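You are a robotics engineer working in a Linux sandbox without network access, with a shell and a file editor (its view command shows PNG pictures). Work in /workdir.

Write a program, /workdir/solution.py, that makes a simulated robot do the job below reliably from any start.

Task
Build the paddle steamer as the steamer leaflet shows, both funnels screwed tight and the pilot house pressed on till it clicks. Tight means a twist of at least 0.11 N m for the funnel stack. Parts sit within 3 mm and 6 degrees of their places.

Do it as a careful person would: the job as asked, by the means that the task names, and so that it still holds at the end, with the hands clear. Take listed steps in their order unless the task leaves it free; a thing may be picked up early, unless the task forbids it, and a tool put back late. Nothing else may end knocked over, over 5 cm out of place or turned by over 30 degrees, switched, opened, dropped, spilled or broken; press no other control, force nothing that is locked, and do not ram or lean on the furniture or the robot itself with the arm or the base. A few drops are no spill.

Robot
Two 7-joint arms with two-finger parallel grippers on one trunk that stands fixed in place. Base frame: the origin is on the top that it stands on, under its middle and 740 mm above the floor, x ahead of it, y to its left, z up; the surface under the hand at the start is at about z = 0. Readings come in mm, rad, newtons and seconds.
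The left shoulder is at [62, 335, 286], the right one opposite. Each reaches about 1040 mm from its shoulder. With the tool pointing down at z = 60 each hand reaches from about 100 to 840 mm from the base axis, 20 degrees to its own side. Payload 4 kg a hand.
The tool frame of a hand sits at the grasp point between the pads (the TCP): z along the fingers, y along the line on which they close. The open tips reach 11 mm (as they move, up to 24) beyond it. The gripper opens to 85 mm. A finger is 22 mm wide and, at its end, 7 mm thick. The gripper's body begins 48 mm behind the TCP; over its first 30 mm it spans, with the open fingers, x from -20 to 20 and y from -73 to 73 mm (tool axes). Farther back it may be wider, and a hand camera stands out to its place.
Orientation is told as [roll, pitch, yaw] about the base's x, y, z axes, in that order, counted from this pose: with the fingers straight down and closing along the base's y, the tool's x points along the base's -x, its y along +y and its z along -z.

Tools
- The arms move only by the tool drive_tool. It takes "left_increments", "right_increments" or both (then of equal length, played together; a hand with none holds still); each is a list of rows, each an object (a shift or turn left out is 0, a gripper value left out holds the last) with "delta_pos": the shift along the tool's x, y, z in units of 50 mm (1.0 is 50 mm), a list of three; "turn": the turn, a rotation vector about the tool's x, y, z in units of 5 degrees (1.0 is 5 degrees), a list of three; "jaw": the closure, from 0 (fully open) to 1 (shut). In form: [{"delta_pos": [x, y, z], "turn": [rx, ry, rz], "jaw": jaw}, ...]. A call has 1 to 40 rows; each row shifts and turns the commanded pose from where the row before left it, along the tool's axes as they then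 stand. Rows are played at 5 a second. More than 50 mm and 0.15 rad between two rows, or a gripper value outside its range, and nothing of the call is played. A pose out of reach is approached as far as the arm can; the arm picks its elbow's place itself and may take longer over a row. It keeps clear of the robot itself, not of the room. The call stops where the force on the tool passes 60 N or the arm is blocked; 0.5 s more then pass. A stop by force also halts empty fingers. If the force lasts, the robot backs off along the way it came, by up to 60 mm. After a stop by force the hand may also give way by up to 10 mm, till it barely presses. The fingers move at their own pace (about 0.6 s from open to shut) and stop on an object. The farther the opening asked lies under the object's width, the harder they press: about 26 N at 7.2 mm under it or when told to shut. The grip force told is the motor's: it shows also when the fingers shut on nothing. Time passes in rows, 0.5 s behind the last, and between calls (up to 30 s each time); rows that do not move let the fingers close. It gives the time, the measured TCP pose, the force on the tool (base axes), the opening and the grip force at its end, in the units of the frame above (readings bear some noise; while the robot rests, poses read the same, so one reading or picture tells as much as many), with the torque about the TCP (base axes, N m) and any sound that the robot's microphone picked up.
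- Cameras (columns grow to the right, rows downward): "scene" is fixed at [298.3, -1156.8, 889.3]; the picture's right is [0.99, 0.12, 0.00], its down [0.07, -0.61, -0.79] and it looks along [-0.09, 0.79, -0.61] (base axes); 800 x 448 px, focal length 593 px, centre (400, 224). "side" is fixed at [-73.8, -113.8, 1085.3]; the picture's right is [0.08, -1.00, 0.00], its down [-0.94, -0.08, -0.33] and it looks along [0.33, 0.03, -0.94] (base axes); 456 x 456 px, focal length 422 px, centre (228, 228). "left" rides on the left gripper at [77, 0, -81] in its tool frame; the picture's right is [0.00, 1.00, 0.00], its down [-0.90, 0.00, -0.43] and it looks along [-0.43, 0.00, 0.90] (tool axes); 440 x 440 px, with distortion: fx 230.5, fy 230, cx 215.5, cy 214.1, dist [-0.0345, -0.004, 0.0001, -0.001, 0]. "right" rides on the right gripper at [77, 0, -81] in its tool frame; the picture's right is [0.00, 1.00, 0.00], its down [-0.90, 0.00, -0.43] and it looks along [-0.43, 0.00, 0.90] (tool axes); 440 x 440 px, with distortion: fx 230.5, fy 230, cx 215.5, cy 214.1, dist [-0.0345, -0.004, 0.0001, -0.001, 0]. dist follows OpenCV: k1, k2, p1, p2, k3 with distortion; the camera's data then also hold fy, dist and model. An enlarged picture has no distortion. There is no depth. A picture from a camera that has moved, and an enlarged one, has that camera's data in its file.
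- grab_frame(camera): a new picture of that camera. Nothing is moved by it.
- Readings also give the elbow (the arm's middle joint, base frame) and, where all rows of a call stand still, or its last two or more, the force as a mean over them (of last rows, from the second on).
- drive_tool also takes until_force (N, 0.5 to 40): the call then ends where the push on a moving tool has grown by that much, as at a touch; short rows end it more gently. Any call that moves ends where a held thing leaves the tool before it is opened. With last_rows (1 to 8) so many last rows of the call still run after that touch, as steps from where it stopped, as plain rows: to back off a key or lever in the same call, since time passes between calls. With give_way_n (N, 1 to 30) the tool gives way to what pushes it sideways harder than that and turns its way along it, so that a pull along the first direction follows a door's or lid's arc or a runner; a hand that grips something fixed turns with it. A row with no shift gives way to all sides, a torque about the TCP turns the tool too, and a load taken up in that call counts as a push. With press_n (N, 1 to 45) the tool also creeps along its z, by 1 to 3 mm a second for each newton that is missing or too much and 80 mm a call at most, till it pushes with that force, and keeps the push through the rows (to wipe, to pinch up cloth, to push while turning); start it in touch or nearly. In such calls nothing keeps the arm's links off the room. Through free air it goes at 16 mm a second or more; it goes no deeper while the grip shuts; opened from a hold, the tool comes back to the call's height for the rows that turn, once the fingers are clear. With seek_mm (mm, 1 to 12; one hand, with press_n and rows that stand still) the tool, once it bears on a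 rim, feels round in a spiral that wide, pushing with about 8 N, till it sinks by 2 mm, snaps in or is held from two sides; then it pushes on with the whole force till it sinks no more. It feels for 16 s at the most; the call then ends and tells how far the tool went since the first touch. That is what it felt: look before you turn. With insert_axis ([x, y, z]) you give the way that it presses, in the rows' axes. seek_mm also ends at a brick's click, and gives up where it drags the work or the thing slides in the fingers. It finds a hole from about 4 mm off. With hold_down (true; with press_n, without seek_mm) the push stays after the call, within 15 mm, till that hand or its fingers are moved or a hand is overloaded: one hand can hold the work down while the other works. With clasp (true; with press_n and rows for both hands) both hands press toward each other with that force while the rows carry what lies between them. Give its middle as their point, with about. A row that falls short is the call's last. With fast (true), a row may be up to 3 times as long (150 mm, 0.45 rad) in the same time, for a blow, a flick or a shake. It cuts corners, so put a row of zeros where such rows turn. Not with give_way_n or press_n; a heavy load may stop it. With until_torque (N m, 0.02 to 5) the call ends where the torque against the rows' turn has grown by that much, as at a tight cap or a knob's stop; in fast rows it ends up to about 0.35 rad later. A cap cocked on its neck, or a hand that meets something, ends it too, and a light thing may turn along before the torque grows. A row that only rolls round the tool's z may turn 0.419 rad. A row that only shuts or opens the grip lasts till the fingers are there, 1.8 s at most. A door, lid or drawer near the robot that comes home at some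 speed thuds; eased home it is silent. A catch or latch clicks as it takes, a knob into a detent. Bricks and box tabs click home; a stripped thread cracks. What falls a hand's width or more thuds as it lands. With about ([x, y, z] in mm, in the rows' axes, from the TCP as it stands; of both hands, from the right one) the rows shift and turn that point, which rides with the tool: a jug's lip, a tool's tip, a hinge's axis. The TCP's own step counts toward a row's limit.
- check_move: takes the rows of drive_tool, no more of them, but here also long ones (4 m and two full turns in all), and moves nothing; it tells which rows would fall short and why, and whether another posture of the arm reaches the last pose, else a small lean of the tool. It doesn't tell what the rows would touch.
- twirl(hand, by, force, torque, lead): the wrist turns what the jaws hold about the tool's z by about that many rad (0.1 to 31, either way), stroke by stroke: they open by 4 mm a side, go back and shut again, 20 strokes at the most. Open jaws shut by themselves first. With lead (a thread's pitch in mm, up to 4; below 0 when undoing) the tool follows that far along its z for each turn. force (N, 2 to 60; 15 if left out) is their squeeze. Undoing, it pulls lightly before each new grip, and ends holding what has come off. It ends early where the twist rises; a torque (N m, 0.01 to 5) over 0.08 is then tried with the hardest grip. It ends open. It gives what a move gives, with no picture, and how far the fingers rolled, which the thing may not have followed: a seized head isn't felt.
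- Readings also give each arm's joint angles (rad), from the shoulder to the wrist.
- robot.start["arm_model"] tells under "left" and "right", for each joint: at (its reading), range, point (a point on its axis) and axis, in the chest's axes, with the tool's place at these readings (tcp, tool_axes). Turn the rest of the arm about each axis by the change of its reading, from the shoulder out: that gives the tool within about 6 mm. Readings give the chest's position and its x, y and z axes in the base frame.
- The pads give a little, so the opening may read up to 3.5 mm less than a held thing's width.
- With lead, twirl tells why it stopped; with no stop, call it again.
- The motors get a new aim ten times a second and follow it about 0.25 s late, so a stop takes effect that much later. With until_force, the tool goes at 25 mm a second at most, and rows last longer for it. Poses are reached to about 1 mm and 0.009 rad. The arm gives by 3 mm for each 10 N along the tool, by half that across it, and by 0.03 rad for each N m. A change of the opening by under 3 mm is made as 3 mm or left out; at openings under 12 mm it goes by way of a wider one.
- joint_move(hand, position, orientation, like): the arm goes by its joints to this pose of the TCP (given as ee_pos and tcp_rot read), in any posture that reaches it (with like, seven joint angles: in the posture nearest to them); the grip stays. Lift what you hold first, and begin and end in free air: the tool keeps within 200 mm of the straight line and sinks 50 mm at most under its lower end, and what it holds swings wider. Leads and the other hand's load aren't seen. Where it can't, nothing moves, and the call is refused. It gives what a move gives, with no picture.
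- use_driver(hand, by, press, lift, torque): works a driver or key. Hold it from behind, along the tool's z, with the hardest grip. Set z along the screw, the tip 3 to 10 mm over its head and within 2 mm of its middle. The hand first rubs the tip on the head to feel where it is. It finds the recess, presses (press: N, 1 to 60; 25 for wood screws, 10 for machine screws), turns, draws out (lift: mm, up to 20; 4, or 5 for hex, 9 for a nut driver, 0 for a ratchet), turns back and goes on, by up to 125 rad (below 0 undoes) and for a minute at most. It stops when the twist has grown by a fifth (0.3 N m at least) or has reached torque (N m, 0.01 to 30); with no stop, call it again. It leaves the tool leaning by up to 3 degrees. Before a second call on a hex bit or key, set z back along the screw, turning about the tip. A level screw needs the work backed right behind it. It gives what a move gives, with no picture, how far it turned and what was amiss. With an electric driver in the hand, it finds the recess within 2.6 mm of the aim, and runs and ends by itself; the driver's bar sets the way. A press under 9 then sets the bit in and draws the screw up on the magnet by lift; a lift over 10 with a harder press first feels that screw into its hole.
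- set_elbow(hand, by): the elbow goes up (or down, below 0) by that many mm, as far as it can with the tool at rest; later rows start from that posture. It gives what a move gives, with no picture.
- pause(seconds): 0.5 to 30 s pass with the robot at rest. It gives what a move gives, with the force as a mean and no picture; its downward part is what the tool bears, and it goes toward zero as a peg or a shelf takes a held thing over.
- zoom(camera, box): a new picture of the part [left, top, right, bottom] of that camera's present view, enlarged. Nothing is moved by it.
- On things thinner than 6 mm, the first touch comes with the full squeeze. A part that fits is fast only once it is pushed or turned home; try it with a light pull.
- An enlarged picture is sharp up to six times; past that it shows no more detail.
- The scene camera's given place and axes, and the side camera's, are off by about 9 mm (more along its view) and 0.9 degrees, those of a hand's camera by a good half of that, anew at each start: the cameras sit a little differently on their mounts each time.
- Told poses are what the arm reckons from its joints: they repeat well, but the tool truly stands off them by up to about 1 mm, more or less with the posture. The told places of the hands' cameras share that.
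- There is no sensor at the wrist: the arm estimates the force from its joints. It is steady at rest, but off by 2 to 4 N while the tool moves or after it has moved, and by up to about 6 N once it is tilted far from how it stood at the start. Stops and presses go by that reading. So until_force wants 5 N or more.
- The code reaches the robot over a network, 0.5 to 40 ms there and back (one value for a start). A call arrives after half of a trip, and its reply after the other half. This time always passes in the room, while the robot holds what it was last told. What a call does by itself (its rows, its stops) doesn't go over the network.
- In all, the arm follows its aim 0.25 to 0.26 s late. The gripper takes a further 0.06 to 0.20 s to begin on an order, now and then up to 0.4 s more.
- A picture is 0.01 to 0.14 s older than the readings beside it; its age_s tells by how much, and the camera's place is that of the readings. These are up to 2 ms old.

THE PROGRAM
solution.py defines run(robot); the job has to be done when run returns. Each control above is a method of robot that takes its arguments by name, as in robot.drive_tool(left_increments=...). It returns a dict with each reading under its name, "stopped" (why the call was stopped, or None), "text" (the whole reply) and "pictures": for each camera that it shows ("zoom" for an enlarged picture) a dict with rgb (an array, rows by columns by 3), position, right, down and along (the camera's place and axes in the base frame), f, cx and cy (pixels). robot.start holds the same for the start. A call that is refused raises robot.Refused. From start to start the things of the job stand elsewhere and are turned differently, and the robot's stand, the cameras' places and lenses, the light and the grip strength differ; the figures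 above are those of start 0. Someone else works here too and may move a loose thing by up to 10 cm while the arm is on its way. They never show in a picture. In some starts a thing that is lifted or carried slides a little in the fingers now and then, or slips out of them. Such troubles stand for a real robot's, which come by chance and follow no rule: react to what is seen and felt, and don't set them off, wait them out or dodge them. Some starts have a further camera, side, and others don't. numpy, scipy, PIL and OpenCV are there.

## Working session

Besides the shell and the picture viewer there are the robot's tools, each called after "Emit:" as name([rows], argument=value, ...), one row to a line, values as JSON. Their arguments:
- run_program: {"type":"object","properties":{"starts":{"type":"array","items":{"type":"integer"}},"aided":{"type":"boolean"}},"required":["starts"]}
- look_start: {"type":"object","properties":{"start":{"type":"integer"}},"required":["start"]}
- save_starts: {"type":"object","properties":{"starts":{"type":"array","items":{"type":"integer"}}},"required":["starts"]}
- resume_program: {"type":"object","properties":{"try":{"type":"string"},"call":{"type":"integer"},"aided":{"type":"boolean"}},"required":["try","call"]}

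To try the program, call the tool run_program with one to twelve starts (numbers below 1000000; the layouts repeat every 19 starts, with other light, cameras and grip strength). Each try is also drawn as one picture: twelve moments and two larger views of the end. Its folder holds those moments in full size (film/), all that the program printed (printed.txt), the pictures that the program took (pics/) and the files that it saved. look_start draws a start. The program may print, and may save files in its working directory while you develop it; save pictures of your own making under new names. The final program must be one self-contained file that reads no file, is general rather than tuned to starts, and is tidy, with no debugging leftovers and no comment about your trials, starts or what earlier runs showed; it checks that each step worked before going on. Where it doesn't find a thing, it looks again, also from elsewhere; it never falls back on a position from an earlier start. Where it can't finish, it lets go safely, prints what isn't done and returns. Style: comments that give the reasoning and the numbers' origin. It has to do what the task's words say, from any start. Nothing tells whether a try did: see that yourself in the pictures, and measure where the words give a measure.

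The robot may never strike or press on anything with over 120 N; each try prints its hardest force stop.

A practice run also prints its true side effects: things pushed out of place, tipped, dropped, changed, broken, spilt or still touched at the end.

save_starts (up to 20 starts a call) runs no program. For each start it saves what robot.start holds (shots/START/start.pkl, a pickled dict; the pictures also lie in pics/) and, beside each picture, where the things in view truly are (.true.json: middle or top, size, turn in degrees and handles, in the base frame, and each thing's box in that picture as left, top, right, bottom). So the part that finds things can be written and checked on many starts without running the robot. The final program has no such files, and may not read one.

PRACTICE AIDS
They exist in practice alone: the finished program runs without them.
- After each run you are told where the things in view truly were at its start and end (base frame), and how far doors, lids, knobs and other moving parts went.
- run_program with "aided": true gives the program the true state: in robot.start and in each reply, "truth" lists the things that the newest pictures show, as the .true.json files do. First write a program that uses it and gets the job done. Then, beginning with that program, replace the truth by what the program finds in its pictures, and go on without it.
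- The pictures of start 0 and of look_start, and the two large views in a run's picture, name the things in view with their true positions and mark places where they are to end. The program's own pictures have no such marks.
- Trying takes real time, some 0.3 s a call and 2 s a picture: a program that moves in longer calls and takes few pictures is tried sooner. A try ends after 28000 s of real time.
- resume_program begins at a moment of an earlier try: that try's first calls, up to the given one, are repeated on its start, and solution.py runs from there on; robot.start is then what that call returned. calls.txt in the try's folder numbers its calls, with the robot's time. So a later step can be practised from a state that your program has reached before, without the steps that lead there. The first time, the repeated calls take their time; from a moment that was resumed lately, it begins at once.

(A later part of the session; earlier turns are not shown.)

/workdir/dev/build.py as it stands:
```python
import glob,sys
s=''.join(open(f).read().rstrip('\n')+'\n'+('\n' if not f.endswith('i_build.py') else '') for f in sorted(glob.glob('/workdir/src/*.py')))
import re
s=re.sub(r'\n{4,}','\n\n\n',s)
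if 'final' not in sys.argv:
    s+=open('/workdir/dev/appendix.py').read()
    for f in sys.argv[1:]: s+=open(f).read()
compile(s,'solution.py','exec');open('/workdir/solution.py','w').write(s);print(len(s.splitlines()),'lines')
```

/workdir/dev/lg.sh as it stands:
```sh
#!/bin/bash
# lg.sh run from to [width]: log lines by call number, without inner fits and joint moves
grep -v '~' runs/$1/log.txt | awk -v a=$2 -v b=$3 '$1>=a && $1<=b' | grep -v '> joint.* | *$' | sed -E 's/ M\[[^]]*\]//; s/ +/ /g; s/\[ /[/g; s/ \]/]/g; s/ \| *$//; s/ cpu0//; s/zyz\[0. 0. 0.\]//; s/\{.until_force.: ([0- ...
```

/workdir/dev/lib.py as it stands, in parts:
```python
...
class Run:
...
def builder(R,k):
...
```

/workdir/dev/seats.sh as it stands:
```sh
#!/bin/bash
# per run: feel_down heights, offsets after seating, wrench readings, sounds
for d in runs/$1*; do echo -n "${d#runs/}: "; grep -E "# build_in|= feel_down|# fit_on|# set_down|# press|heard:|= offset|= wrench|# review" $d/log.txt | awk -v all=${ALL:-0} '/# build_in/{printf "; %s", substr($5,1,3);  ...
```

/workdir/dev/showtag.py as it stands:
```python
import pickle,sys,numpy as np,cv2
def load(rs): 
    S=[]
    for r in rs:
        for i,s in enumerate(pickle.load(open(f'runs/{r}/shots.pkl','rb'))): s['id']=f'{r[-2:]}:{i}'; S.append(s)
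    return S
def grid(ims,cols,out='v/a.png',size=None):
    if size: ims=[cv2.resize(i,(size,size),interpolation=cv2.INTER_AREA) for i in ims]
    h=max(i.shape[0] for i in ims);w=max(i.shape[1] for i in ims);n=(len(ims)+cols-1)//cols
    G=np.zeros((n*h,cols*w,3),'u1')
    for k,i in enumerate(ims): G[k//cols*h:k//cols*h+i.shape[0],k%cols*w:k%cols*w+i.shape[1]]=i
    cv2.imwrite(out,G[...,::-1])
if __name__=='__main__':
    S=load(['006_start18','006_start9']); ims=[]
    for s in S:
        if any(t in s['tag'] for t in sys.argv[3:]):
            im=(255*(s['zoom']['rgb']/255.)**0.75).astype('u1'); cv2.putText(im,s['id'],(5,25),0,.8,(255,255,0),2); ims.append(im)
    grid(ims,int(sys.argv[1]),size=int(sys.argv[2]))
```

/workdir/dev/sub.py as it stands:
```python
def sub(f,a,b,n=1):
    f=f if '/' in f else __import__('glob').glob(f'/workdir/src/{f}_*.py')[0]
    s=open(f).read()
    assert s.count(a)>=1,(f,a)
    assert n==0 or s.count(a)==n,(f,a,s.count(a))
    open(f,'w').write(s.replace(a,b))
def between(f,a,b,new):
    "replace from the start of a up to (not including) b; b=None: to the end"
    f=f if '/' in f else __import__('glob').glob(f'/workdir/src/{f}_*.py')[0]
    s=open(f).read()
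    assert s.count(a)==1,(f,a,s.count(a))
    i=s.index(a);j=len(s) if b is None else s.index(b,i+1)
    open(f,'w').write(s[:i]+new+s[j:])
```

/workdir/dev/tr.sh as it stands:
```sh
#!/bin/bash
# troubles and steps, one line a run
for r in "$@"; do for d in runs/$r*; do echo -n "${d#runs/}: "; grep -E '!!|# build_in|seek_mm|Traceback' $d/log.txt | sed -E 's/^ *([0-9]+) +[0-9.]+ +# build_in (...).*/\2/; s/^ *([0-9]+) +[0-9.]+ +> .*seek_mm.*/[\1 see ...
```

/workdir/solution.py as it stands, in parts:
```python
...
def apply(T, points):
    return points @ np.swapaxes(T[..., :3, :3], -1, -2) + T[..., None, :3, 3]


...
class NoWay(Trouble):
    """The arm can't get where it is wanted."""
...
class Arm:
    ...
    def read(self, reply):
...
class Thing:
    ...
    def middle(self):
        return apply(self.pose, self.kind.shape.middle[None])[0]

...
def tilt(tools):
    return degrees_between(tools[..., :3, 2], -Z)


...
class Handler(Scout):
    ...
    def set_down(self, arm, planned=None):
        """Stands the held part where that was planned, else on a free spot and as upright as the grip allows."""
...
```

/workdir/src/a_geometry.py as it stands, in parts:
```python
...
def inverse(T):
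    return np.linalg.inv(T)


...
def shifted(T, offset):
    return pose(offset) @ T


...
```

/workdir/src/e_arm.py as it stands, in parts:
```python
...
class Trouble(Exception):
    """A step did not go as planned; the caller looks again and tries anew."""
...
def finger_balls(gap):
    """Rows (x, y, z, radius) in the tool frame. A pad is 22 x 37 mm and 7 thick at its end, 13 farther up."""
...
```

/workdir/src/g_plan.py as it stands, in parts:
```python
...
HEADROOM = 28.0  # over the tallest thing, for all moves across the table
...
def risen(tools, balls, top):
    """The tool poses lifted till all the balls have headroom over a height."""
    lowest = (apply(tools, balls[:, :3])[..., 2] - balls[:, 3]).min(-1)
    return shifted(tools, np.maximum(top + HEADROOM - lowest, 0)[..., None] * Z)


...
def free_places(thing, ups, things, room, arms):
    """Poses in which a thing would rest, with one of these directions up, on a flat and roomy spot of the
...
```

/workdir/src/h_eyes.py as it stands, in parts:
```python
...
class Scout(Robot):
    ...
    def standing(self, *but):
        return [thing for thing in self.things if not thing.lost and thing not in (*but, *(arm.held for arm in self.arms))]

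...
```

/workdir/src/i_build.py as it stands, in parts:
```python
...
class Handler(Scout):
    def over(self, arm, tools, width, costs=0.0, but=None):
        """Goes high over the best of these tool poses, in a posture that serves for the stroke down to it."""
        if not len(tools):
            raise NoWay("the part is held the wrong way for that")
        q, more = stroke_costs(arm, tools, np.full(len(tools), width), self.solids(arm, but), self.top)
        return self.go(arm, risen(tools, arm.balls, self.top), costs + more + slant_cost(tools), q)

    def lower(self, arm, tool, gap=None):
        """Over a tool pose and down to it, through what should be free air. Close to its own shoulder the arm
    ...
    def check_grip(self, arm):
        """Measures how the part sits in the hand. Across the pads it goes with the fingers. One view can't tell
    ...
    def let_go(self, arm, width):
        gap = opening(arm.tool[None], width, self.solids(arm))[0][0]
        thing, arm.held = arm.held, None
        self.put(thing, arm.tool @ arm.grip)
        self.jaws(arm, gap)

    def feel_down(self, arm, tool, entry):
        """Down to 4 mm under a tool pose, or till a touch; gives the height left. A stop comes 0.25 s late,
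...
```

```bash
cd /workdir && python3 dev/build.py && python3 - <<'EOF'
import ast,builtins,sys
src=open('/workdir/solution.py').read(); t=ast.parse(src)
names={n.id for n in ast.walk(t) if isinstance(n,ast.Name) and isinstance(n.ctx,ast.Load)}
defs={n.id for n in ast.walk(t) if isinstance(n,ast.Name) and isinstance(n.ctx,ast.Store)}|{n.name for n in ast.walk(t) if isinstance(n,(ast.FunctionDef,ast.ClassDef,ast.ExceptHandler))}|{a.arg for n in ast.walk(t) if isinstance(n,ast.arguments) for a in n.args+n.kwonlyargs+[x for x in (n.vararg,n.kwarg) if x]}|{(a.asname or a.name) for n in ast.walk(t) if isinstance(n,(ast.Import,ast.ImportFrom)) for a in n.names}
print(names-defs-set(dir(builtins)))
EOF
cat > /tmp/t2.py <<'EOF'
import sys; sys.path.insert(0,'/workdir/dev')
from lib import *
# set_down up to the first move, in the dead ends
for name,k in (('021_start60',3),('021_start66',3),('021_start69',3),('021_start73',3)):
    R=Run(name); b=builder(R,k); arm=next(a for a in b.arms if a.held)
    def go(arm,tools,costs,q):
        if not np.isfinite(costs).any(): print('none of',len(tools)); raise NoWay('x')
        print(name,'go',np.isfinite(costs).sum(),tilt(tools[costs.argmin()])); raise KeyboardInterrupt
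    b.go=go
    try: b.set_down(arm)
    except KeyboardInterrupt: pass
    except Trouble as e: print(name,e, apply(arm.grip,arm.held.kind.shape.middle[None]))
EOF
python3 /tmp/t2.py
```

```text
2231 lines
set()
021_start60 there is no free place for the flagstaff [[  5.32   4.03 -20.99]]
021_start66 go 17 0.0
021_start69 go 32 20.25203912323615
021_start73 go 51 11.531118274726884
```

```bash
cd /workdir && cat > /tmp/p3.py <<'EOF'
import sys; sys.path.insert(0,'/workdir/dev')
from sub import *
between('i','        thing = arm.held\n        choices = (free','        self.let_go(arm, 2 *','''        thing = arm.held

        def landing(goals):
            floors = apply(goals, thing.kind.shape.corners)[..., 2].min(-1)
            return risen(goals @ inverse(arm.grip), finger_balls(arm.width), floors + 1 - HEADROOM)

        choices = (free_places(thing, ups, self.standing(), self.room, self.arms)
                   for ups in (*thing.kind.rests, [-arm.grip[2, :3]]))
        for goals, costs in itertools.chain([] if planned is None else [(planned[None], np.zeros(1))], choices):
            tools = landing(goals)
            keep = (tilt(tools) < 68) & (np.abs(tools[:, 2, 1]) < 0.55)
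            costs = costs + self.rng.uniform(0, 1, len(costs))  # a second try is to take another spot
            with contextlib.suppress(NoWay):
                goal = goals[keep][self.over(arm, tools[keep], arm.width, costs[keep])]
                break
        else:
            raise Trouble(f"there is no free place for the {thing.kind.name}")
        for height in (25, 8):
            self.check_grip(arm)
            self.lower(arm, shifted(landing(goal), height * Z))
        self.feel_down(arm, shifted(landing(goal), -2 * Z), 0)
''')
EOF
python3 /tmp/p3.py; python3 /tmp/t2.py; python3 dev/build.py
```

```text
021_start60 go 36 4.346832476838067
021_start66 go 38 37.38014039907304
021_start69 go 32 20.25203912323615
021_start73 go 51 11.531118274726884
2234 lines
```

Emit:
run_program(starts=[78,79,80,82,83,85,86,87,88,89,92,93])

```text
start 78: the program ran to its end; ended at 553 s after 397 calls; force stops 0; side effects: none; picture: runs/022_start78/film.png
truly, at the start (base frame, mm): steamer hull middle [266.0, 126.0, 54.0], turned 30.0 degrees; saloon block middle [180.0, 443.0, 24.0], turned -36.0 degrees; promenade deck middle [315.0, 426.0, 21.0], turned -90.0 degrees; berth block middle [191.0, -100.0, 22.0], turned 131.0 degrees; steamer roof middle [223.0, -223.0, 23.0], turned -5.0 degrees; paddle wheel middle [424.0, 550.0, 33.0], turned 46.0 degrees; toy barrel middle [385.0, 437.0, 24.0], turned -95.0 degrees; toy barrel middle [294.0, 541.0, 24.0], turned 129.0 degrees; toy flagstaff middle [279.0, -67.0, 44.0], turned 41.0 degrees; funnel stack middle [422.0, -151.0, 21.0], turned 161.0 degrees; funnel stack middle [330.0, -305.0, 21.0], turned 134.0 degrees; pilot house middle [362.0, -189.0, 24.0], turned -71.0 degrees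; tower leaflet middle [604.0, -75.0, 133.0], turned -90.0 degrees; steamer leaflet middle [584.0, 386.0, 133.0], turned -90.0 degrees; fittings board middle [299.0, -184.0, 9.0], turned -90.0 degrees; deck board middle [320.0, 429.0, 9.0], turned -90.0 degrees
truly, at the end (base frame, mm): steamer hull middle [266.0, 126.0, 54.0], turned 30.0 degrees; saloon block middle [260.0, 122.0, 39.0], turned 30.0 degrees; promenade deck middle [262.0, 123.0, 58.0], turned 30.0 degrees; berth block middle [259.0, 122.0, 75.0], turned 30.0 degrees; steamer roof middle [275.0, 18.0, 7.0], turned 46.0 degrees; paddle wheel middle [148.0, 59.0, 30.0], turned -150.0 degrees; toy barrel middle [350.0, 193.0, 33.0], turned -132.0 degrees; toy barrel middle [365.0, 165.0, 33.0], turned 111.0 degrees; toy flagstaff middle [279.0, -68.0, 44.0], turned 41.0 degrees; funnel stack middle [422.0, -151.0, 21.0], turned 162.0 degrees; funnel stack middle [330.0, -305.0, 21.0], turned 134.0 degrees; pilot house middle [362.0, -190.0, 24.0], turned -71.0 degrees
Stopped: the roof could not be built in. Not built in: roof, funnel, funnel, flagstaff, pilot house.

start 79: the program ran to its end; ended at 1082 s after 626 calls; force stops 0; side effects: none; picture: runs/022_start79/film.png
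truly, at the start (base frame, mm): steamer hull middle [265.0, -18.0, 54.0], turned -121.0 degrees; saloon block middle [195.0, 363.0, 24.0], turned 60.0 degrees; promenade deck middle [309.0, 300.0, 21.0], turned -85.0 degrees; berth block middle [180.0, -443.0, 22.0], turned -149.0 degrees; steamer roof middle [380.0, -333.0, 18.0], turned -94.0 degrees; paddle wheel middle [427.0, 344.0, 33.0], turned 40.0 degrees; toy barrel middle [409.0, 232.0, 24.0], turned 147.0 degrees; toy barrel middle [361.0, 338.0, 24.0], turned -174.0 degrees; toy flagstaff middle [229.0, -357.0, 44.0], turned 26.0 degrees; funnel stack middle [202.0, -262.0, 20.0], turned 162.0 degrees; funnel stack middle [460.0, -430.0, 19.0], turned -42.0 degrees; pilot house middle [276.0, -264.0, 24.0], turned -56.0 degrees; steamer leaflet middle [595.0, 199.0, 133.0], turned -92.0 degrees; long notched log middle [442.0, -750.0, 145.0], turned -90.0 degrees; long notched log middle [477.0, -750.0, 145.0], turned -90.0 degrees; long notched log middle [407.0, -750.0, 145.0], turned -91.0 degrees
truly, at the end (base frame, mm): steamer hull middle [266.0, -19.0, 54.0], turned -124.0 degrees; saloon block middle [270.0, -13.0, 39.0], turned -123.0 degrees; promenade deck middle [268.0, -15.0, 58.0], turned -124.0 degrees; berth block middle [270.0, -12.0, 75.0], turned -124.0 degrees; steamer roof middle [267.0, -16.0, 96.0], turned -124.0 degrees; paddle wheel middle [339.0, 95.0, 30.0], turned 56.0 degrees; toy barrel middle [220.0, -116.0, 33.0], turned 68.0 degrees; toy barrel middle [194.0, -98.0, 33.0], turned 146.0 degrees; toy flagstaff middle [191.0, -132.0, 59.0], turned -126.0 degrees; funnel stack middle [295.0, 26.0, 122.0], turned -35.0 degrees; funnel stack middle [267.0, -17.0, 122.0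], turned -14.0 degrees; pilot house middle [241.0, -55.0, 111.0], turned -34.0 degrees
truly, parts that move: mitre lock knob turns from 0 (shut) to 120 (open) degrees: -0 at the start, -0 to -0 on the way, -0 at the end

start 80: the program ran to its end; ended at 1010 s after 583 calls; force stops 0; side effects: none; picture: runs/022_start80/film.png
truly, at the start (base frame, mm): steamer hull middle [308.0, 94.0, 54.0], turned 29.0 degrees; saloon block middle [178.0, 441.0, 24.0], turned 6.0 degrees; promenade deck middle [296.0, 468.0, 21.0], turned -86.0 degrees; berth block middle [265.0, -173.0, 22.0], turned 93.0 degrees; steamer roof middle [450.0, -273.0, 22.0], turned 98.0 degrees; paddle wheel middle [390.0, 556.0, 33.0], turned -86.0 degrees; toy barrel middle [269.0, 350.0, 24.0], turned -5.0 degrees; toy barrel middle [177.0, 354.0, 24.0], turned -72.0 degrees; toy flagstaff middle [332.0, -353.0, 35.0], turned -5.0 degrees; funnel stack middle [105.0, -91.0, 12.0], turned -175.0 degrees; funnel stack middle [253.0, -299.0, 21.0], turned 165.0 degrees; pilot house middle [415.0, -87.0, 24.0], turned -37.0 degrees; tower leaflet middle [604.0, -125.0, 133.0], turned -90.0 degrees; fittings board middle [336.0, -194.0, 9.0], turned -92.0 degrees; steamer leaflet middle [596.0, 329.0, 133.0], turned -91.0 degrees; deck board middle [301.0, 470.0, 9.0], turned -86.0 degrees
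truly, at the end (base frame, mm): steamer hull middle [313.0, 92.0, 54.0], turned 27.0 degrees; saloon block middle [306.0, 88.0, 39.0], turned 27.0 degrees; promenade deck middle [309.0, 90.0, 58.0], turned 27.0 degrees; berth block middle [306.0, 88.0, 75.0], turned 26.0 degrees; steamer roof middle [311.0, 90.0, 96.0], turned 27.0 degrees; paddle wheel middle [192.0, 32.0, 30.0], turned -153.0 degrees; toy barrel middle [401.0, 153.0, 33.0], turned -30.0 degrees; toy barrel middle [415.0, 125.0, 33.0], turned -153.0 degrees; toy flagstaff middle [434.0, 152.0, 59.0], turned 29.0 degrees; funnel stack middle [311.0, 91.0, 122.0], turned -3.0 degrees; funnel stack middle [265.0, 67.0, 122.0], turned 137.0 degrees; pilot house middle [353.0, 111.0, 111.0], turned 26.0 degrees

start 82: the program ran to its end; ended at 1197 s after 678 calls; force stops 0; side effects: none; picture: runs/022_start82/film.png
truly, at the start (base frame, mm): steamer hull middle [267.0, 60.0, 54.0], turned 159.0 degrees; saloon block middle [188.0, 388.0, 24.0], turned -60.0 degrees; promenade deck middle [324.0, 363.0, 21.0], turned -96.0 degrees; berth block middle [179.0, -196.0, 22.0], turned -142.0 degrees; steamer roof middle [411.0, -390.0, 18.0], turned -179.0 degrees; paddle wheel middle [448.0, 479.0, 33.0], turned -75.0 degrees; toy barrel middle [320.0, 490.0, 24.0], turned 140.0 degrees; toy barrel middle [435.0, 238.0, 24.0], turned 138.0 degrees; toy flagstaff middle [241.0, -406.0, 44.0], turned 56.0 degrees; funnel stack middle [304.0, -397.0, 20.0], turned 33.0 degrees; funnel stack middle [485.0, -130.0, 12.0], turned 39.0 degrees; pilot house middle [378.0, -257.0, 24.0], turned -36.0 degrees; steamer leaflet middle [604.0, 285.0, 133.0], turned -90.0 degrees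; deck board middle [330.0, 365.0, 9.0], turned -96.0 degrees; tower leaflet middle [604.0, -175.0, 133.0], turned -90.0 degrees; fittings board middle [330.0, -281.0, 9.0], turned -85.0 degrees
truly, at the end (base frame, mm): steamer hull middle [263.0, 60.0, 54.0], turned 156.0 degrees; saloon block middle [270.0, 58.0, 39.0], turned 156.0 degrees; promenade deck middle [267.0, 59.0, 58.0], turned 156.0 degrees; berth block middle [271.0, 57.0, 75.0], turned 156.0 degrees; steamer roof middle [266.0, 59.0, 96.0], turned 156.0 degrees; paddle wheel middle [386.0, 5.0, 30.0], turned 156.0 degrees; toy barrel middle [173.0, 118.0, 33.0], turned 102.0 degrees; toy barrel middle [160.0, 89.0, 33.0], turned 8.0 degrees; toy flagstaff middle [140.0, 115.0, 59.0], turned 156.0 degrees; funnel stack middle [313.0, 38.0, 122.0], turned -13.0 degrees; funnel stack middle [265.0, 60.0, 122.0], turned 53.0 degrees; pilot house middle [223.0, 78.0, 111.0], turned 66.0 degrees
truly, parts that move: mitre lock knob turns from 0 (shut) to 120 (open) degrees: -0 at the start, -0 to -0 on the way, -0 at the end

start 83: the program ran to its end; ended at 1123 s after 619 calls; force stops 0; side effects: none; picture: runs/022_start83/film.png
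truly, at the start (base frame, mm): steamer hull middle [224.0, 123.0, 54.0], turned 153.0 degrees; saloon block middle [154.0, 481.0, 24.0], turned -132.0 degrees; promenade deck middle [263.0, 408.0, 21.0], turned -92.0 degrees; berth block middle [125.0, -103.0, 22.0], turned -138.0 degrees; steamer roof middle [373.0, -82.0, 18.0], turned -113.0 degrees; paddle wheel middle [292.0, 645.0, 24.0], turned 78.0 degrees; toy barrel middle [172.0, 311.0, 24.0], turned -13.0 degrees; toy barrel middle [320.0, 413.0, 24.0], turned -18.0 degrees; toy flagstaff middle [258.0, -100.0, 44.0], turned -177.0 degrees; funnel stack middle [287.0, -332.0, 19.0], turned -41.0 degrees; funnel stack middle [192.0, -297.0, 21.0], turned 135.0 degrees; pilot house middle [324.0, -204.0, 24.0], turned 63.0 degrees; steamer leaflet middle [545.0, 357.0, 133.0], turned -88.0 degrees; tower leaflet middle [554.0, -125.0, 133.0], turned -90.0 degrees; fittings board middle [275.0, -197.0, 9.0], turned -86.0 degrees; deck board middle [268.0, 410.0, 9.0], turned -92.0 degrees
truly, at the end (base frame, mm): steamer hull middle [221.0, 124.0, 54.0], turned 149.0 degrees; saloon block middle [227.0, 121.0, 39.0], turned 149.0 degrees; promenade deck middle [225.0, 123.0, 58.0], turned 149.0 degrees; berth block middle [228.0, 120.0, 75.0], turned 149.0 degrees; steamer roof middle [224.0, 123.0, 96.0], turned 149.0 degrees; paddle wheel middle [338.0, 57.0, 30.0], turned -30.0 degrees; toy barrel middle [122.0, 165.0, 33.0], turned -73.0 degrees; toy barrel middle [138.0, 192.0, 33.0], turned -168.0 degrees; toy flagstaff middle [104.0, 193.0, 59.0], turned 149.0 degrees; funnel stack middle [223.0, 123.0, 122.0], turned -150.0 degrees; funnel stack middle [268.0, 97.0, 122.0], turned 91.0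 degrees; pilot house middle [183.0, 147.0, 111.0], turned 149.0 degrees

start 85: the program ran to its end; ended at 1484 s after 791 calls; force stops 0; side effects: none; picture: runs/022_start85/film.png
truly, at the start (base frame, mm): steamer hull middle [324.0, 146.0, 54.0], turned -148.0 degrees; saloon block middle [177.0, 514.0, 24.0], turned 17.0 degrees; promenade deck middle [313.0, 466.0, 21.0], turned -82.0 degrees; berth block middle [186.0, -127.0, 22.0], turned 2.0 degrees; steamer roof middle [308.0, -125.0, 26.0], turned 104.0 degrees; paddle wheel middle [397.0, 540.0, 33.0], turned 143.0 degrees; toy barrel middle [200.0, 422.0, 24.0], turned -40.0 degrees; toy barrel middle [371.0, 357.0, 24.0], turned 48.0 degrees; toy flagstaff middle [254.0, 6.0, 5.0], turned 168.0 degrees; funnel stack middle [267.0, -352.0, 12.0], turned 49.0 degrees; funnel stack middle [385.0, -156.0, 21.0], turned 179.0 degrees; pilot house middle [410.0, -331.0, 14.0], turned -8.0 degrees; steamer leaflet middle [604.0, 385.0, 133.0], turned -90.0 degrees; tower leaflet middle [604.0, -75.0, 133.0], turned -90.0 degrees; fittings board middle [325.0, -165.0, 9.0], turned -90.0 degrees; deck board middle [317.0, 469.0, 9.0], turned -82.0 degrees
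truly, at the end (base frame, mm): steamer hull middle [322.0, 156.0, 54.0], turned -164.0 degrees; saloon block middle [329.0, 158.0, 39.0], turned -164.0 degrees; promenade deck middle [326.0, 157.0, 58.0], turned -164.0 degrees; berth block middle [329.0, 159.0, 75.0], turned -164.0 degrees; steamer roof middle [324.0, 157.0, 96.0], turned -164.0 degrees; paddle wheel middle [451.0, 194.0, 30.0], turned -164.0 degrees; toy barrel middle [224.0, 111.0, 33.0], turned -81.0 degrees; toy barrel middle [215.0, 142.0, 33.0], turned -71.0 degrees; toy flagstaff middle [191.0, 118.0, 59.0], turned -163.0 degrees; funnel stack middle [324.0, 157.0, 122.0], turned -178.0 degrees; funnel stack middle [373.0, 172.0, 122.0], turned -71.0 degrees; pilot house middle [279.0, 144.0, 111.0], turned 16.0 degrees
truly, parts that move: mitre lock knob turns from 0 (shut) to 120 (open) degrees: -0 at the start, -0 to -0 on the way, -0 at the end; mitre gauge head turns from 0 (shut) to 60 (open) degrees: -0 at the start, -0 to -0 on the way, -0 at the end

start 86: the program ran to its end; ended at 1607 s after 884 calls; force stops 0; side effects: none; picture: runs/022_start86/film.png
truly, at the start (base frame, mm): steamer hull middle [255.0, 72.0, 54.0], turned 19.0 degrees; saloon block middle [214.0, 461.0, 24.0], turned -44.0 degrees; promenade deck middle [331.0, 374.0, 21.0], turned -94.0 degrees; berth block middle [216.0, -279.0, 22.0], turned -89.0 degrees; steamer roof middle [295.0, -398.0, 19.0], turned -97.0 degrees; paddle wheel middle [452.0, 461.0, 33.0], turned -170.0 degrees; toy barrel middle [248.0, 332.0, 24.0], turned 68.0 degrees; toy barrel middle [386.0, 249.0, 24.0], turned -23.0 degrees; toy flagstaff middle [491.0, -260.0, 17.0], turned 100.0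 degrees; funnel stack middle [415.0, -41.0, 12.0], turned 79.0 degrees; funnel stack middle [213.0, -172.0, 21.0], turned -11.0 degrees; pilot house middle [451.0, -208.0, 24.0], turned -29.0 degrees; steamer leaflet middle [604.0, 285.0, 133.0], turned -90.0 degrees; tower leaflet middle [604.0, -175.0, 133.0], turned -90.0 degrees; fittings board middle [316.0, -278.0, 9.0], turned -89.0 degrees; deck board middle [336.0, 376.0, 9.0], turned -94.0 degrees
truly, at the end (base frame, mm): steamer hull middle [236.0, 104.0, 54.0], turned 19.0 degrees; saloon block middle [230.0, 102.0, 39.0], turned 19.0 degrees; promenade deck middle [232.0, 103.0, 58.0], turned 19.0 degrees; berth block middle [229.0, 101.0, 75.0], turned 19.0 degrees; steamer roof middle [234.0, 103.0, 96.0], turned 19.0 degrees; paddle wheel middle [109.0, 60.0, 30.0], turned 19.0 degrees; toy barrel middle [342.0, 123.0, 33.0], turned 32.0 degrees; toy barrel middle [332.0, 153.0, 33.0], turned -61.0 degrees; toy flagstaff middle [365.0, 148.0, 59.0], turned 18.0 degrees; funnel stack middle [185.0, 86.0, 122.0], turned 74.0 degrees; funnel stack middle [235.0, 103.0, 122.0], turned -157.0 degrees; pilot house middle [279.0, 118.0, 111.0], turned 19.0 degrees

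start 87: the program ran to its end; ended at 578 s after 386 calls; force stops 0; side effects: none; picture: runs/022_start87/film.png
truly, at the start (base frame, mm): steamer hull middle [244.0, -80.0, 54.0], turned -23.0 degrees; saloon block middle [221.0, 138.0, 24.0], turned -68.0 degrees; promenade deck middle [329.0, 239.0, 21.0], turned -85.0 degrees; berth block middle [180.0, -355.0, 22.0], turned 78.0 degrees; steamer roof middle [295.0, -326.0, 26.0], turned 95.0 degrees; paddle wheel middle [293.0, 444.0, 24.0], turned -74.0 degrees; toy barrel middle [434.0, 215.0, 24.0], turned 88.0 degrees; toy barrel middle [455.0, 271.0, 24.0], turned -74.0 degrees; toy flagstaff middle [225.0, -243.0, 44.0], turned 59.0 degrees; funnel stack middle [421.0, -382.0, 18.0], turned -53.0 degrees; funnel stack middle [254.0, -452.0, 21.0], turned -155.0 degrees; pilot house middle [384.0, -477.0, 24.0], turned 18.0 degrees; long notched log middle [407.0, -750.0, 145.0], turned -91.0 degrees; long notched log middle [442.0, -750.0, 145.0], turned -90.0 degrees; long notched log middle [372.0, -749.0, 145.0], turned -91.0 degrees; long notched log middle [477.0, -751.0, 145.0], turned -90.0 degrees
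truly, at the end (base frame, mm): steamer hull middle [246.0, -80.0, 54.0], turned -23.0 degrees; saloon block middle [239.0, -78.0, 39.0], turned -24.0 degrees; promenade deck middle [242.0, -79.0, 58.0], turned -23.0 degrees; berth block middle [239.0, -77.0, 75.0], turned -24.0 degrees; steamer roof middle [167.0, -144.0, 9.0], turned -23.0 degrees; paddle wheel middle [122.0, -25.0, 30.0], turned -23.0 degrees; toy barrel middle [349.0, -108.0, 33.0], turned 57.0 degrees; toy barrel middle [337.0, -137.0, 33.0], turned -173.0 degrees; toy flagstaff middle [360.0, 40.0, 35.0], turned 122.0 degrees; funnel stack middle [421.0, -382.0, 18.0], turned -53.0 degrees; funnel stack middle [251.0, -448.0, 21.0], turned 126.0 degrees; pilot house middle [384.0, -477.0, 24.0], turned 18.0 degrees
Stopped: the roof could not be built in. Not built in: roof, funnel, funnel, flagstaff, pilot house.

start 88: the program ran to its end; ended at 1260 s after 713 calls; force stops 0; side effects: none; picture: runs/022_start88/film.png
truly, at the start (base frame, mm): steamer hull middle [300.0, -44.0, 54.0], turned -86.0 degrees; saloon block middle [187.0, 208.0, 24.0], turned 159.0 degrees; promenade deck middle [308.0, 276.0, 21.0], turned -92.0 degrees; berth block middle [220.0, -453.0, 22.0], turned 113.0 degrees; steamer roof middle [362.0, -344.0, 23.0], turned -3.0 degrees; paddle wheel middle [486.0, 263.0, 24.0], turned 0.0 degrees; toy barrel middle [332.0, 155.0, 24.0], turned 92.0 degrees; toy barrel middle [219.0, 292.0, 24.0], turned -93.0 degrees; toy flagstaff middle [183.0, -283.0, 44.0], turned -144.0 degrees; funnel stack middle [233.0, -259.0, 21.0], turned -68.0 degrees; funnel stack middle [318.0, -482.0, 21.0], turned 12.0 degrees; pilot house middle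 [378.0, -525.0, 14.0], turned 125.0 degrees; long notched log middle [442.0, -750.0, 145.0], turned -90.0 degrees; long notched log middle [477.0, -751.0, 145.0], turned -90.0 degrees; long notched log middle [407.0, -750.0, 145.0], turned -91.0 degrees; long notched log middle [372.0, -749.0, 145.0], turned -91.0 degrees
truly, at the end (base frame, mm): steamer hull middle [300.0, -36.0, 54.0], turned -93.0 degrees; saloon block middle [300.0, -29.0, 39.0], turned -93.0 degrees; promenade deck middle [300.0, -31.0, 58.0], turned -93.0 degrees; berth block middle [301.0, -27.0, 75.0], turned -93.0 degrees; steamer roof middle [300.0, -33.0, 96.0], turned -93.0 degrees; paddle wheel middle [306.0, 99.0, 30.0], turned -93.0 degrees; toy barrel middle [279.0, -141.0, 33.0], turned 29.0 degrees; toy barrel middle [310.0, -143.0, 33.0], turned -45.0 degrees; toy flagstaff middle [293.0, -171.0, 59.0], turned -93.0 degrees; funnel stack middle [303.0, 18.0, 122.0], turned 80.0 degrees; funnel stack middle [300.0, -34.0, 122.0], turned 5.0 degrees; pilot house middle [297.0, -80.0, 111.0], turned 177.0 degrees
truly, parts that move: mitre lock knob turns from 0 (shut) to 120 (open) degrees: -0 at the start, -0 to -0 on the way, -0 at the end

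start 89: the program ran to its end; ended at 1065 s after 603 calls; force stops 0; side effects: none; picture: runs/022_start89/film.png
truly, at the start (base frame, mm): steamer hull middle [314.0, 134.0, 54.0], turned -128.0 degrees; saloon block middle [180.0, 448.0, 24.0], turned 50.0 degrees; promenade deck middle [296.0, 450.0, 21.0], turned -79.0 degrees; berth block middle [184.0, -325.0, 22.0], turned 60.0 degrees; steamer roof middle [309.0, -235.0, 26.0], turned -80.0 degrees; paddle wheel middle [433.0, 362.0, 33.0], turned -39.0 degrees; toy barrel middle [197.0, 321.0, 24.0], turned -30.0 degrees; toy barrel middle [482.0, 483.0, 15.0], turned -93.0 degrees; toy flagstaff middle [386.0, -99.0, 44.0], turned -141.0 degrees; funnel stack middle [423.0, -145.0, 21.0], turned -81.0 degrees; funnel stack middle [488.0, -270.0, 12.0], turned -5.0 degrees; pilot house middle [375.0, -238.0, 24.0], turned -80.0 degrees; tower leaflet middle [604.0, -125.0, 133.0], turned -90.0 degrees; steamer leaflet middle [604.0, 335.0, 133.0], turned -90.0 degrees; fittings board middle [313.0, -230.0, 9.0], turned -80.0 degrees; deck board middle [300.0, 454.0, 9.0], turned -79.0 degrees
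truly, at the end (base frame, mm): steamer hull middle [311.0, 133.0, 54.0], turned -133.0 degrees; saloon block middle [316.0, 138.0, 39.0], turned -133.0 degrees; promenade deck middle [314.0, 137.0, 58.0], turned -133.0 degrees; berth block middle [316.0, 139.0, 75.0], turned -133.0 degrees; steamer roof middle [313.0, 136.0, 96.0], turned -133.0 degrees; paddle wheel middle [402.0, 233.0, 30.0], turned 47.0 degrees; toy barrel middle [250.0, 45.0, 33.0], turned 14.0 degrees; toy barrel middle [227.0, 67.0, 33.0], turned 155.0 degrees; toy flagstaff middle [218.0, 35.0, 59.0], turned -132.0 degrees; funnel stack middle [348.0, 173.0, 122.0], turned 77.0 degrees; funnel stack middle [312.0, 135.0, 122.0], turned 153.0 degrees; pilot house middle [281.0, 101.0, 111.0], turned -44.0 degrees

start 92: the program ran to its end; ended at 1027 s after 593 calls; force stops 0; side effects: none; picture: runs/022_start92/film.png
truly, at the start (base frame, mm): steamer hull middle [288.0, 149.0, 54.0], turned 28.0 degrees; saloon block middle [181.0, 462.0, 24.0], turned 17.0 degrees; promenade deck middle [320.0, 458.0, 21.0], turned -90.0 degrees; berth block middle [179.0, -185.0, 22.0], turned -3.0 degrees; steamer roof middle [294.0, -26.0, 18.0], turned 18.0 degrees; paddle wheel middle [460.0, 550.0, 33.0], turned 167.0 degrees; toy barrel middle [452.0, 463.0, 24.0], turned -57.0 degrees; toy barrel middle [257.0, 372.0, 24.0], turned -42.0 degrees; toy flagstaff middle [356.0, -310.0, 35.0], turned 41.0 degrees; funnel stack middle [266.0, -158.0, 21.0], turned -98.0 degrees; funnel stack middle [371.0, -250.0, 21.0], turned -49.0 degrees; pilot house middle [452.0, -69.0, 24.0], turned -178.0 degrees; steamer leaflet middle [604.0, 385.0, 133.0], turned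 -90.0 degrees; deck board middle [325.0, 460.0, 9.0], turned -90.0 degrees; tower leaflet middle [604.0, -75.0, 133.0], turned -90.0 degrees; fittings board middle [317.0, -151.0, 9.0], turned -88.0 degrees
truly, at the end (base frame, mm): steamer hull middle [290.0, 153.0, 54.0], turned 20.0 degrees; saloon block middle [283.0, 151.0, 39.0], turned 20.0 degrees; promenade deck middle [286.0, 152.0, 58.0], turned 20.0 degrees; berth block middle [283.0, 150.0, 75.0], turned 19.0 degrees; steamer roof middle [287.0, 152.0, 96.0], turned 20.0 degrees; paddle wheel middle [163.0, 108.0, 30.0], turned 20.0 degrees; toy barrel middle [396.0, 174.0, 33.0], turned -67.0 degrees; toy barrel middle [385.0, 204.0, 33.0], turned -30.0 degrees; toy flagstaff middle [418.0, 199.0, 59.0], turned 16.0 degrees; funnel stack middle [239.0, 135.0, 122.0], turned 36.0 degrees; funnel stack middle [288.0, 153.0, 122.0], turned -85.0 degrees; pilot house middle [331.0, 168.0, 111.0], turned -160.0 degrees
truly, parts that move: mitre lock knob turns from 0 (shut) to 120 (open) degrees: -0 at the start, -0 to -0 on the way, -0 at the end; mitre gauge head turns from 0 (shut) to 60 (open) degrees: -0 at the start, -0 to -0 on the way, -0 at the end

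start 93: the program ran to its end; ended at 1177 s after 642 calls; force stops 0; side effects: none; picture: runs/022_start93/film.png
truly, at the start (base frame, mm): steamer hull middle [272.0, -48.0, 54.0], turned 119.0 degrees; saloon block middle [184.0, 199.0, 24.0], turned 27.0 degrees; promenade deck middle [308.0, 274.0, 21.0], turned -89.0 degrees; berth block middle [191.0, -377.0, 22.0], turned 147.0 degrees; steamer roof middle [400.0, -377.0, 18.0], turned 9.0 degrees; paddle wheel middle [377.0, 396.0, 33.0], turned 179.0 degrees; toy barrel middle [293.0, 444.0, 11.0], turned 178.0 degrees; toy barrel middle [442.0, 283.0, 24.0], turned -170.0 degrees; toy flagstaff middle [383.0, -258.0, 44.0], turned -96.0 degrees; funnel stack middle [449.0, -197.0, 12.0], turned -103.0 degrees; funnel stack middle [341.0, -259.0, 20.0], turned -156.0 degrees; pilot house middle [390.0, -454.0, 24.0], turned 7.0 degrees; steamer leaflet middle [592.0, 203.0, 133.0], turned -88.0 degrees; tower leaflet middle [604.0, -275.0, 133.0], turned -90.0 degrees; fittings board middle [319.0, -378.0, 9.0], turned -94.0 degrees; deck board middle [313.0, 277.0, 9.0], turned -89.0 degrees
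truly, at the end (base frame, mm): steamer hull middle [275.0, -50.0, 54.0], turned 115.0 degrees; saloon block middle [277.0, -57.0, 39.0], turned 116.0 degrees; promenade deck middle [277.0, -55.0, 58.0], turned 116.0 degrees; berth block middle [278.0, -57.0, 75.0], turned 116.0 degrees; steamer roof middle [276.0, -53.0, 96.0], turned 115.0 degrees; paddle wheel middle [332.0, -173.0, 30.0], turned 115.0 degrees; toy barrel middle [215.0, 39.0, 33.0], turned 30.0 degrees; toy barrel middle [243.0, 53.0, 33.0], turned 96.0 degrees; toy flagstaff middle [216.0, 72.0, 59.0], turned 112.0 degrees; funnel stack middle [276.0, -52.0, 122.0], turned -124.0 degrees; funnel stack middle [298.0, -99.0, 122.0], turned -28.0 degrees; pilot house middle [256.0, -10.0, 111.0], turned 118.0 degrees
```

```bash
cd /workdir; W=700 dev/tr.sh 022 | sed 's/022_start//'
```

```text
78: BAR [64 reach: barrel is not where it was s0] BAR WHE SAL DEC BER ROO [327 side_look: roof slipped out of the fingers s1] [337 reach: roof lies otherwise than was thought s2] [341 reach: roof lies otherwise than was thought s3] [346 reach: roof lies otherwise than was thought s4] [350 reach: roof lies otherwise than was thought s5] [355 reach: roof lies otherwise than was thought s6] [359 reach: roof lies otherwise than was thought s7] [364 reach: roof lies otherwise than was thought s8] [369 reach: roof lies otherwise than was thought s9] [374 reach: roof lies otherwise than was thought s10] [379 reach: roof lies otherwise than was thought s11] [384 reach: roof lies otherwise than was thoug

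79: BAR BAR WHE SAL DEC BER ROO FUN FUN FLA HOU 

80: BAR BAR WHE SAL DEC BER ROO FUN FUN FLA HOU [556 seek] 

82: BAR BAR WHE SAL DEC BER [261 fit_on: berth block slipped out of the fingers s0] [283 pick_up: berth block slipped out of the fingers s1] ROO FUN FUN FLA HOU 

83: BAR BAR WHE SAL DEC BER ROO FUN FUN [428 reach: funnel lies otherwise than was thought s0] FLA HOU 

85: BAR [83 seek] BAR WHE SAL DEC BER ROO FUN FUN [400 reach: right hand met something on its way down s0] [408 reach: right hand met something on its way down s1] [416 reach: right hand met something on its way down s2] [424 reach: right hand met something on its way down s3] [432 reach: right hand met something on its way down s4] [440 reach: right hand met something on its way down s5] [534 fit_on: funnel is held off the wrist's axis s6] FLA [612 pick_up: jaws did not close well on the flagstaff s7] [641 reach: flagstaff lies otherwise than was thought s8] HOU 

86: BAR BAR WHE [155 seek] [158 fit_on: paddle wheel stuck over its seat s0] [158 fit_on: part is held the wrong way for that s1] [243 seek] [245 fit_on: paddle wheel stuck over its seat s2] [250 side_look: hull is not where it was s3] [259 side_look: paddle wheel slipped out of the fingers s4] [322 plan: there is no room to take hold of the paddle wheel s5] [327 plan: there is no room to take hold of the paddle wheel s6] [331 plan: there is no room to take hold of the paddle wheel s7] [335 plan: there is no room to take hold of the paddle wheel s8] SAL DEC BER ROO [486 reach: right hand met something on its way down s9] FUN FUN FLA [691 reach: flagstaff lies otherwise than was thought s10] [715

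87: BAR BAR WHE SAL DEC BER ROO [310 side_look: roof slipped out of the fingers s0] [338 plan: there is no room to take hold of the roof s1] [344 plan: there is no room to take hold of the roof s2] [348 plan: there is no room to take hold of the roof s3] [352 plan: there is no room to take hold of the roof s4] [356 plan: there is no room to take hold of the roof s5] [360 plan: there is no room to take hold of the roof s6] [364 plan: there is no room to take hold of the roof s7] [368 plan: there is no room to take hold of the roof s8] [372 plan: there is no room to take hold of the roof s9] [376 plan: there is no room to take hold of the roof s10] [380 plan: there is no room to take hold of the r

88: BAR BAR WHE SAL DEC BER ROO [326 side_look: roof slipped out of the fingers s0] FUN FUN FLA HOU [613 reach: pilot house is not where it was s1] 

89: BAR BAR WHE SAL DEC BER ROO [320 seek] FUN FUN FLA HOU 

92: BAR BAR WHE SAL DEC BER ROO FUN FUN FLA HOU 

93: BAR BAR WHE SAL DEC BER ROO FUN FUN FLA HOU [599 seek] 
```

```bash
cd /workdir && W=3000 dev/seats.sh 022 | grep FUN | sed -E 's/: .*ROO/:/; s/; REV.*//; s/022_start//' | cut -c1-420
```

```text
79:; FUN set 1.7 fit 9.5 w0.12 w0.14 w0.16 (0.7 0.8 0.4 0.0); FUN set 1.9 set 2.2 set 1.8 fit 9.4 w0.20 (0.6 0.5 0.2 0.0); FLA fit -1.7 (0.3 -0.5 0.3 1.6); HOU fit -0.1 (0.5 0.2 1.2 0.3) press 0.9 [snap] (0.6 -1.8 1.9 0.1)
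80:; FUN set 2.8 fit 9.6 w0.17 w0.19 (0.4 0.3 0.3 0.0); FUN set 2.5 set 3.4 fit 9.1 w0.22 (0.4 0.5 0.1 0.0); FLA fit 1.8 (0.3 0.1 1.0 2.4); HOU fit 5.9 [snap /] -2.3 (0.9 -0.6 1.8 0.5)
82:; FUN set 1.6 set 2.6 fit 9.1 w0.18 w0.21 (0.6 0.5 0.1 0.0); FUN set 2.7 fit 8.8 w0.24 (0.3 0.4 0.1 0.0); FLA set 0.0 set 1.7 fit -0.4 (0.3 -0.3 0.1 0.5); HOU fit -0.5 (0.3 -0.3 1.1 0.1) press 1.3 [snap] (0.3 -1.5 1.9 0.0)
83:; FUN set 2.1 fit 9.5 w0.09 w0.22 (0.4 0.8 0.2 0.0); FUN set 2.9 set 2.5 fit 9.7 w0.30 (0.6 0.2 0.4 0.0); FLA fit -0.3 (0.4 -0.3 0.3 0.1); HOU fit -0.6 (0.4 -0.1 1.8 0.8) press 0.9 [snap] (0.2 -1.5 1.9 1.0)
85:; FUN set 3.1 fit 9.5 w0.15 w0.29 (0.6 0.4 0.1 0.0); FUN set 2.3 set 2.0 set 4.2 fit 9.5 set 3.0 fit 9.7 w0.25 (0.5 0.3 0.4 0.0); FLA set -1.3 set 2.3 fit -1.0 (0.2 -0.0 0.2 0.1); HOU set 1.1 set 2.5 fit 0.2 (0.8 -0.3 1.4 0.5) press 0.7 [snap] (0.8 -0.8 1.6 0.6)
86:; FUN set 2.3 fit 9.7 w0.16 w0.14 w0.19 (0.3 0.8 0.1 0.0); FUN set 2.6 set 2.7 fit 9.7 w0.23 (0.3 0.6 0.2 0.0); FLA set 2.5 set 1.6 fit -1.2 (0.5 -0.4 0.1 13.9) fit -0.4 (0.5 -0.1 0.5 1.2); HOU fit 6.0 -0.6 (0.9 0.2 1.7 0.4) press 1.6 [snap] (0.3 -2.4 2.6 0.5)
88: [thud /]
89:; FUN set 1.6 fit 9.5 w0.10 w0.16 w0.28 (0.2 0.8 0.3 0.0); FUN set 2.1 set 1.9 fit 9.3 w0.14 w0.18 (0.2 0.6 0.0 0.0); FLA fit -0.6 (0.3 0.1 0.1 0.7); HOU fit -0.2 (0.5 -0.7 1.7 0.3) press 0.9 [snap] (1.4 -1.1 1.9 0.4)
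92:; FUN set 1.9 fit 9.4 w0.11 w0.25 (0.4 0.5 0.2 0.0); FUN set 1.7 set 2.1 fit 9.6 w0.31 (0.5 0.6 0.2 0.0); FLA fit -1.7 (0.1 -0.8 0.3 3.8); HOU fit -0.5 (0.6 -0.3 2.1 0.1) press 1.6 [snap] (0.5 -3.6 2.5 0.3)
93:; FUN set 2.6 set 3.2 fit 8.9 w0.13 w0.15 w0.27 (0.3 0.1 0.3 0.0); FUN set 2.7 set 1.7 fit 8.8 w0.14 w0.20 (0.3 0.3 0.4 0.0); FLA fit -1.5 (0.2 -0.7 0.2 3.2); HOU fit 6.3 0.1 (0.1 -0.0 0.3 2.0) press 1.6 [snap] (0.5 -0.6 0.4 2.0)
```

```bash
cd /workdir && dev/lg.sh 022_start78 322 347 190 | head -60; ls runs/022_start78/film | tail -3
```

```text
 322 443.5 > drive l 6 [222.2 -223.9 161.6] tilt5 gap56.0/29 F[1.2 2.2 -0.2] err[0.03 0.65 0.34]
 322 443.5 # fit_on left [-3. 0. 88.] 
 323 446.6 # side_look left HULL@[267. 124. 54.]
 326 447.8 e1386 fit HULL v179-180 span6 moved[0.05 -0.7 0.22 -0.17 -0.16 -0.19] share 0.80 merit 1.20 2:0.71 4:0.44 5:0.96 6:0.95
 327 449.4 !! side_look Trouble the roof slipped out of the fingers s1
 327 449.4 # regain ROOF@[264. 122. 146.]
 328 450.5 > drive l 1 [262.6 122.8 156.7] tilt1 gap85.0/0 F[0.4 0.4 1.4] err[-0.4 -0.1 -0.2]
 332 455.3 e1398 find ROOF [274.6 15.8 16.7] [275.3 15.5 8.2] zyz[156.9 5.3 -111.3] merit=1.23
 332 455.3 # offset ROOF@[275. 16. 17.] [-3. 0. 88.] 
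 332 455.3 = offset 106.99 -80.23 5.08 15.76
 332 455.3 # offset ROOF@[275. 16. 17.] [-3. 0. 88.] 
 332 455.3 = offset 106.99 -80.23 5.08 15.76
 332 455.3 # plan ROOF@[275. 16. 17.] [-3. 0. 88.] 
 332 455.3 = plan plan ROOF left cost 6.8 w56.0 tip[-16. 0. -0.5] tilt0 direct
 332 455.3 # pick_up plan ROOF left cost 6.8 w56.0 tip[-16. 0. -0.5] tilt0 direct
 332 455.3 # reach plan ROOF left cost 6.8 w56.0 tip[-16. 0. -0.5] tilt0 direct
 334 459.5 e1399 fit ROOF v183-183 span6 moved[-0.15 0.59 0.32 -0.02 0.01 0.34] share 0.37 merit 0.85 7:0.99
 334 459.5 e1400 fit ROOF v183-183 span6 moved[-0.6 0.14 0.71 0.24 0.07 0.01] share 0.71 merit 1.18 7:0.99
 334 459.5 e1401 fit ROOF v183-183 span6 moved[-2.53 -3.86 0.63 -0.03 0.01 -0.55] share 0.24 merit 0.00 7:0.97
 334 459.5 e1402 fit ROOF v183-183 span6 moved[-1.73 -0.99 -2.86 2.89 1.85 0.22] share 0.44 merit 0.92 7:0.99
 335 464.3 > drive l 20 u12 [261.4 4.3 59.7] tilt5 gap67.2/0 F[1. 0.4 1.8] err[-0.58 -0.53 -0.29]
 337 464.3 e1403 fit ROOF v183-185 span4 moved[1. -0.21 5.97 -0.02 -0.21 0.31] share 0.49 merit 0.98 7:0.99
 337 464.3 e1404 fit ROOF v183-185 span4 moved[0.62 -0.14 -0.73 -3.29 -3.38 -0.14] share 0.85 merit 1.33 7:0.99
 337 464.3 e1405 fit ROOF v183-185 span4 moved[-2.33 -4.26 6.16 -0.1 -0.17 -0.22] share 0.39 merit 0.85 7:0.97
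 337 464.3 e1406 fit ROOF v183-185 span4 moved[0.54 -0.09 -0.93 0.35 0.27 0.06] share 0.53 merit 1.00 7:0.97
 337 464.3 !! reach Trouble the roof lies otherwise than was thought s2
 337 464.3 # offset ROOF@[274. 16. 17.] [-3. 0. 88.] 
 337 464.3 = offset 107.00 -80.25 9.43 15.68
 337 464.3 # offset ROOF@[274. 16. 17.] [-3. 0. 88.] 
 337 464.3 = offset 107.00 -80.25 9.43 15.68
 337 464.3 # plan ROOF@[274. 16. 17.] [-3. 0. 88.] 
 337 464.3 = plan plan ROOF left cost 8.8 w56.0 tip[-16. 0. 3.] tilt15 direct
 337 464.3 # pick_up plan ROOF left cost 8.8 w56.0 tip[-16. 0. 3.] tilt15 direct
 337 464.3 # reach plan ROOF left cost 8.8 w56.0 tip[-16. 0. 3.] tilt15 direct
 338 466.6 > drive l 5 [262. 5. 156.9] tilt5 gap67.2/0 F[1.3 1.1 0.9] err[0.02 0.17 0.45]
 339 467.7 > drive l 1 [261.3 4.5 156.1] tilt5 gap85.0/0 F[1.2 1.2 0.9] err[-0.68 -0.33 -0.35]
 341 469.9 e1408 fit ROOF v186-186 span6 moved[1.41 0.93 0.34 0.01 -0. 0.29] share 0.35 merit 0.83 7:0.99
 341 469.9 e1409 fit ROOF v186-186 span6 moved[-0.33 -0.03 0.39 2.53 2.7 0.12] share 0.74 merit 1.22 7:0.99
 341 469.9 e1410 fit ROOF v186-186 span6 moved[1.84 -0.48 0.45 -0.01 -0.01 -1.11] share 0.17 merit 0.00 7:0.99
 341 469.9 e1411 fit ROOF v186-186 span6 moved[1.08 1.36 -2.81 4.75 4.81 0.21] share 0.36 merit 0.83 7:0.97
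 341 469.9 !! reach Trouble the roof lies otherwise than was thought s3
 341 469.9 # offset ROOF@[274. 16. 17.] [-3. 0. 88.] 
 341 469.9 = offset 107.00 -79.86 5.84 15.77
 341 469.9 # offset ROOF@[274. 16. 17.] [-3. 0. 88.] 
 341 469.9 = offset 107.00 -79.86 5.84 15.77
 341 469.9 # plan ROOF@[274. 16. 17.] [-3. 0. 88.] 
 341 469.9 = plan plan ROOF left cost 7.0 w56.0 tip[-24. 0. -0.5] tilt0 direct
 341 469.9 # pick_up plan ROOF left cost 7.0 w56.0 tip[-24. 0. -0.5] tilt0 direct
 341 469.9 # reach plan ROOF left cost 7.0 w56.0 tip[-24. 0. -0.5] tilt0 direct
 343 472.6 e1412 fit ROOF v187-187 span6 moved[0.61 0.49 0.22 -0.01 0. 0.28] share 0.33 merit 0.81 7:0.99
 343 472.6 e1413 fit ROOF v187-187 span6 moved[-0.1 -0.12 0.25 0.65 0.57 0.] share 0.70 merit 1.18 7:0.99
 343 472.6 e1414 fit ROOF v187-187 span6 moved[1.04 -0.1 0.95 -0.01 -0.01 -0.28] share 0.10 merit 0.00 7:0.98
 343 472.6 e1415 fit ROOF v187-187 span6 moved[-3.34 -3.15 -2.33 3.87 3.93 0.17] share 0.54 merit 1.01 7:0.97
 344 477.5 > drive l 20 u12 [256.3 -1.6 60.5] tilt5 gap63.2/0 F[1.2 -0.1 1.] err[-0.27 -0.46 -0.4]
 346 477.5 e1416 fit ROOF v187-189 span4 moved[0.91 -0.3 6.34 0.14 -0.36 0.02] share 0.48 merit 0.96 7:0.99
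 346 477.5 e1417 fit ROOF v187-189 span4 moved[0.44 0.11 -0.76 -3.19 -3.32 -0.12] share 0.85 merit 1.33 7:0.99
 346 477.5 e1418 fit ROOF v187-189 span4 moved[-2.58 -4.35 5.72 -0.09 -0.13 -0.38] share 0.36 merit 0.83 7:0.97
 346 477.5 e1419 fit ROOF v187-189 span4 moved[0.33 0.15 -1.04 1.08 0.77 0.13] share 0.53 merit 1.00 7:0.97
 346 477.5 !! reach Trouble the roof lies otherwise than was thought s4
 346 477.5 # offset ROOF@[274. 16. 16.] [-3. 0. 88.] 
09_401s.png
10_499s.png
11_553s.png
```

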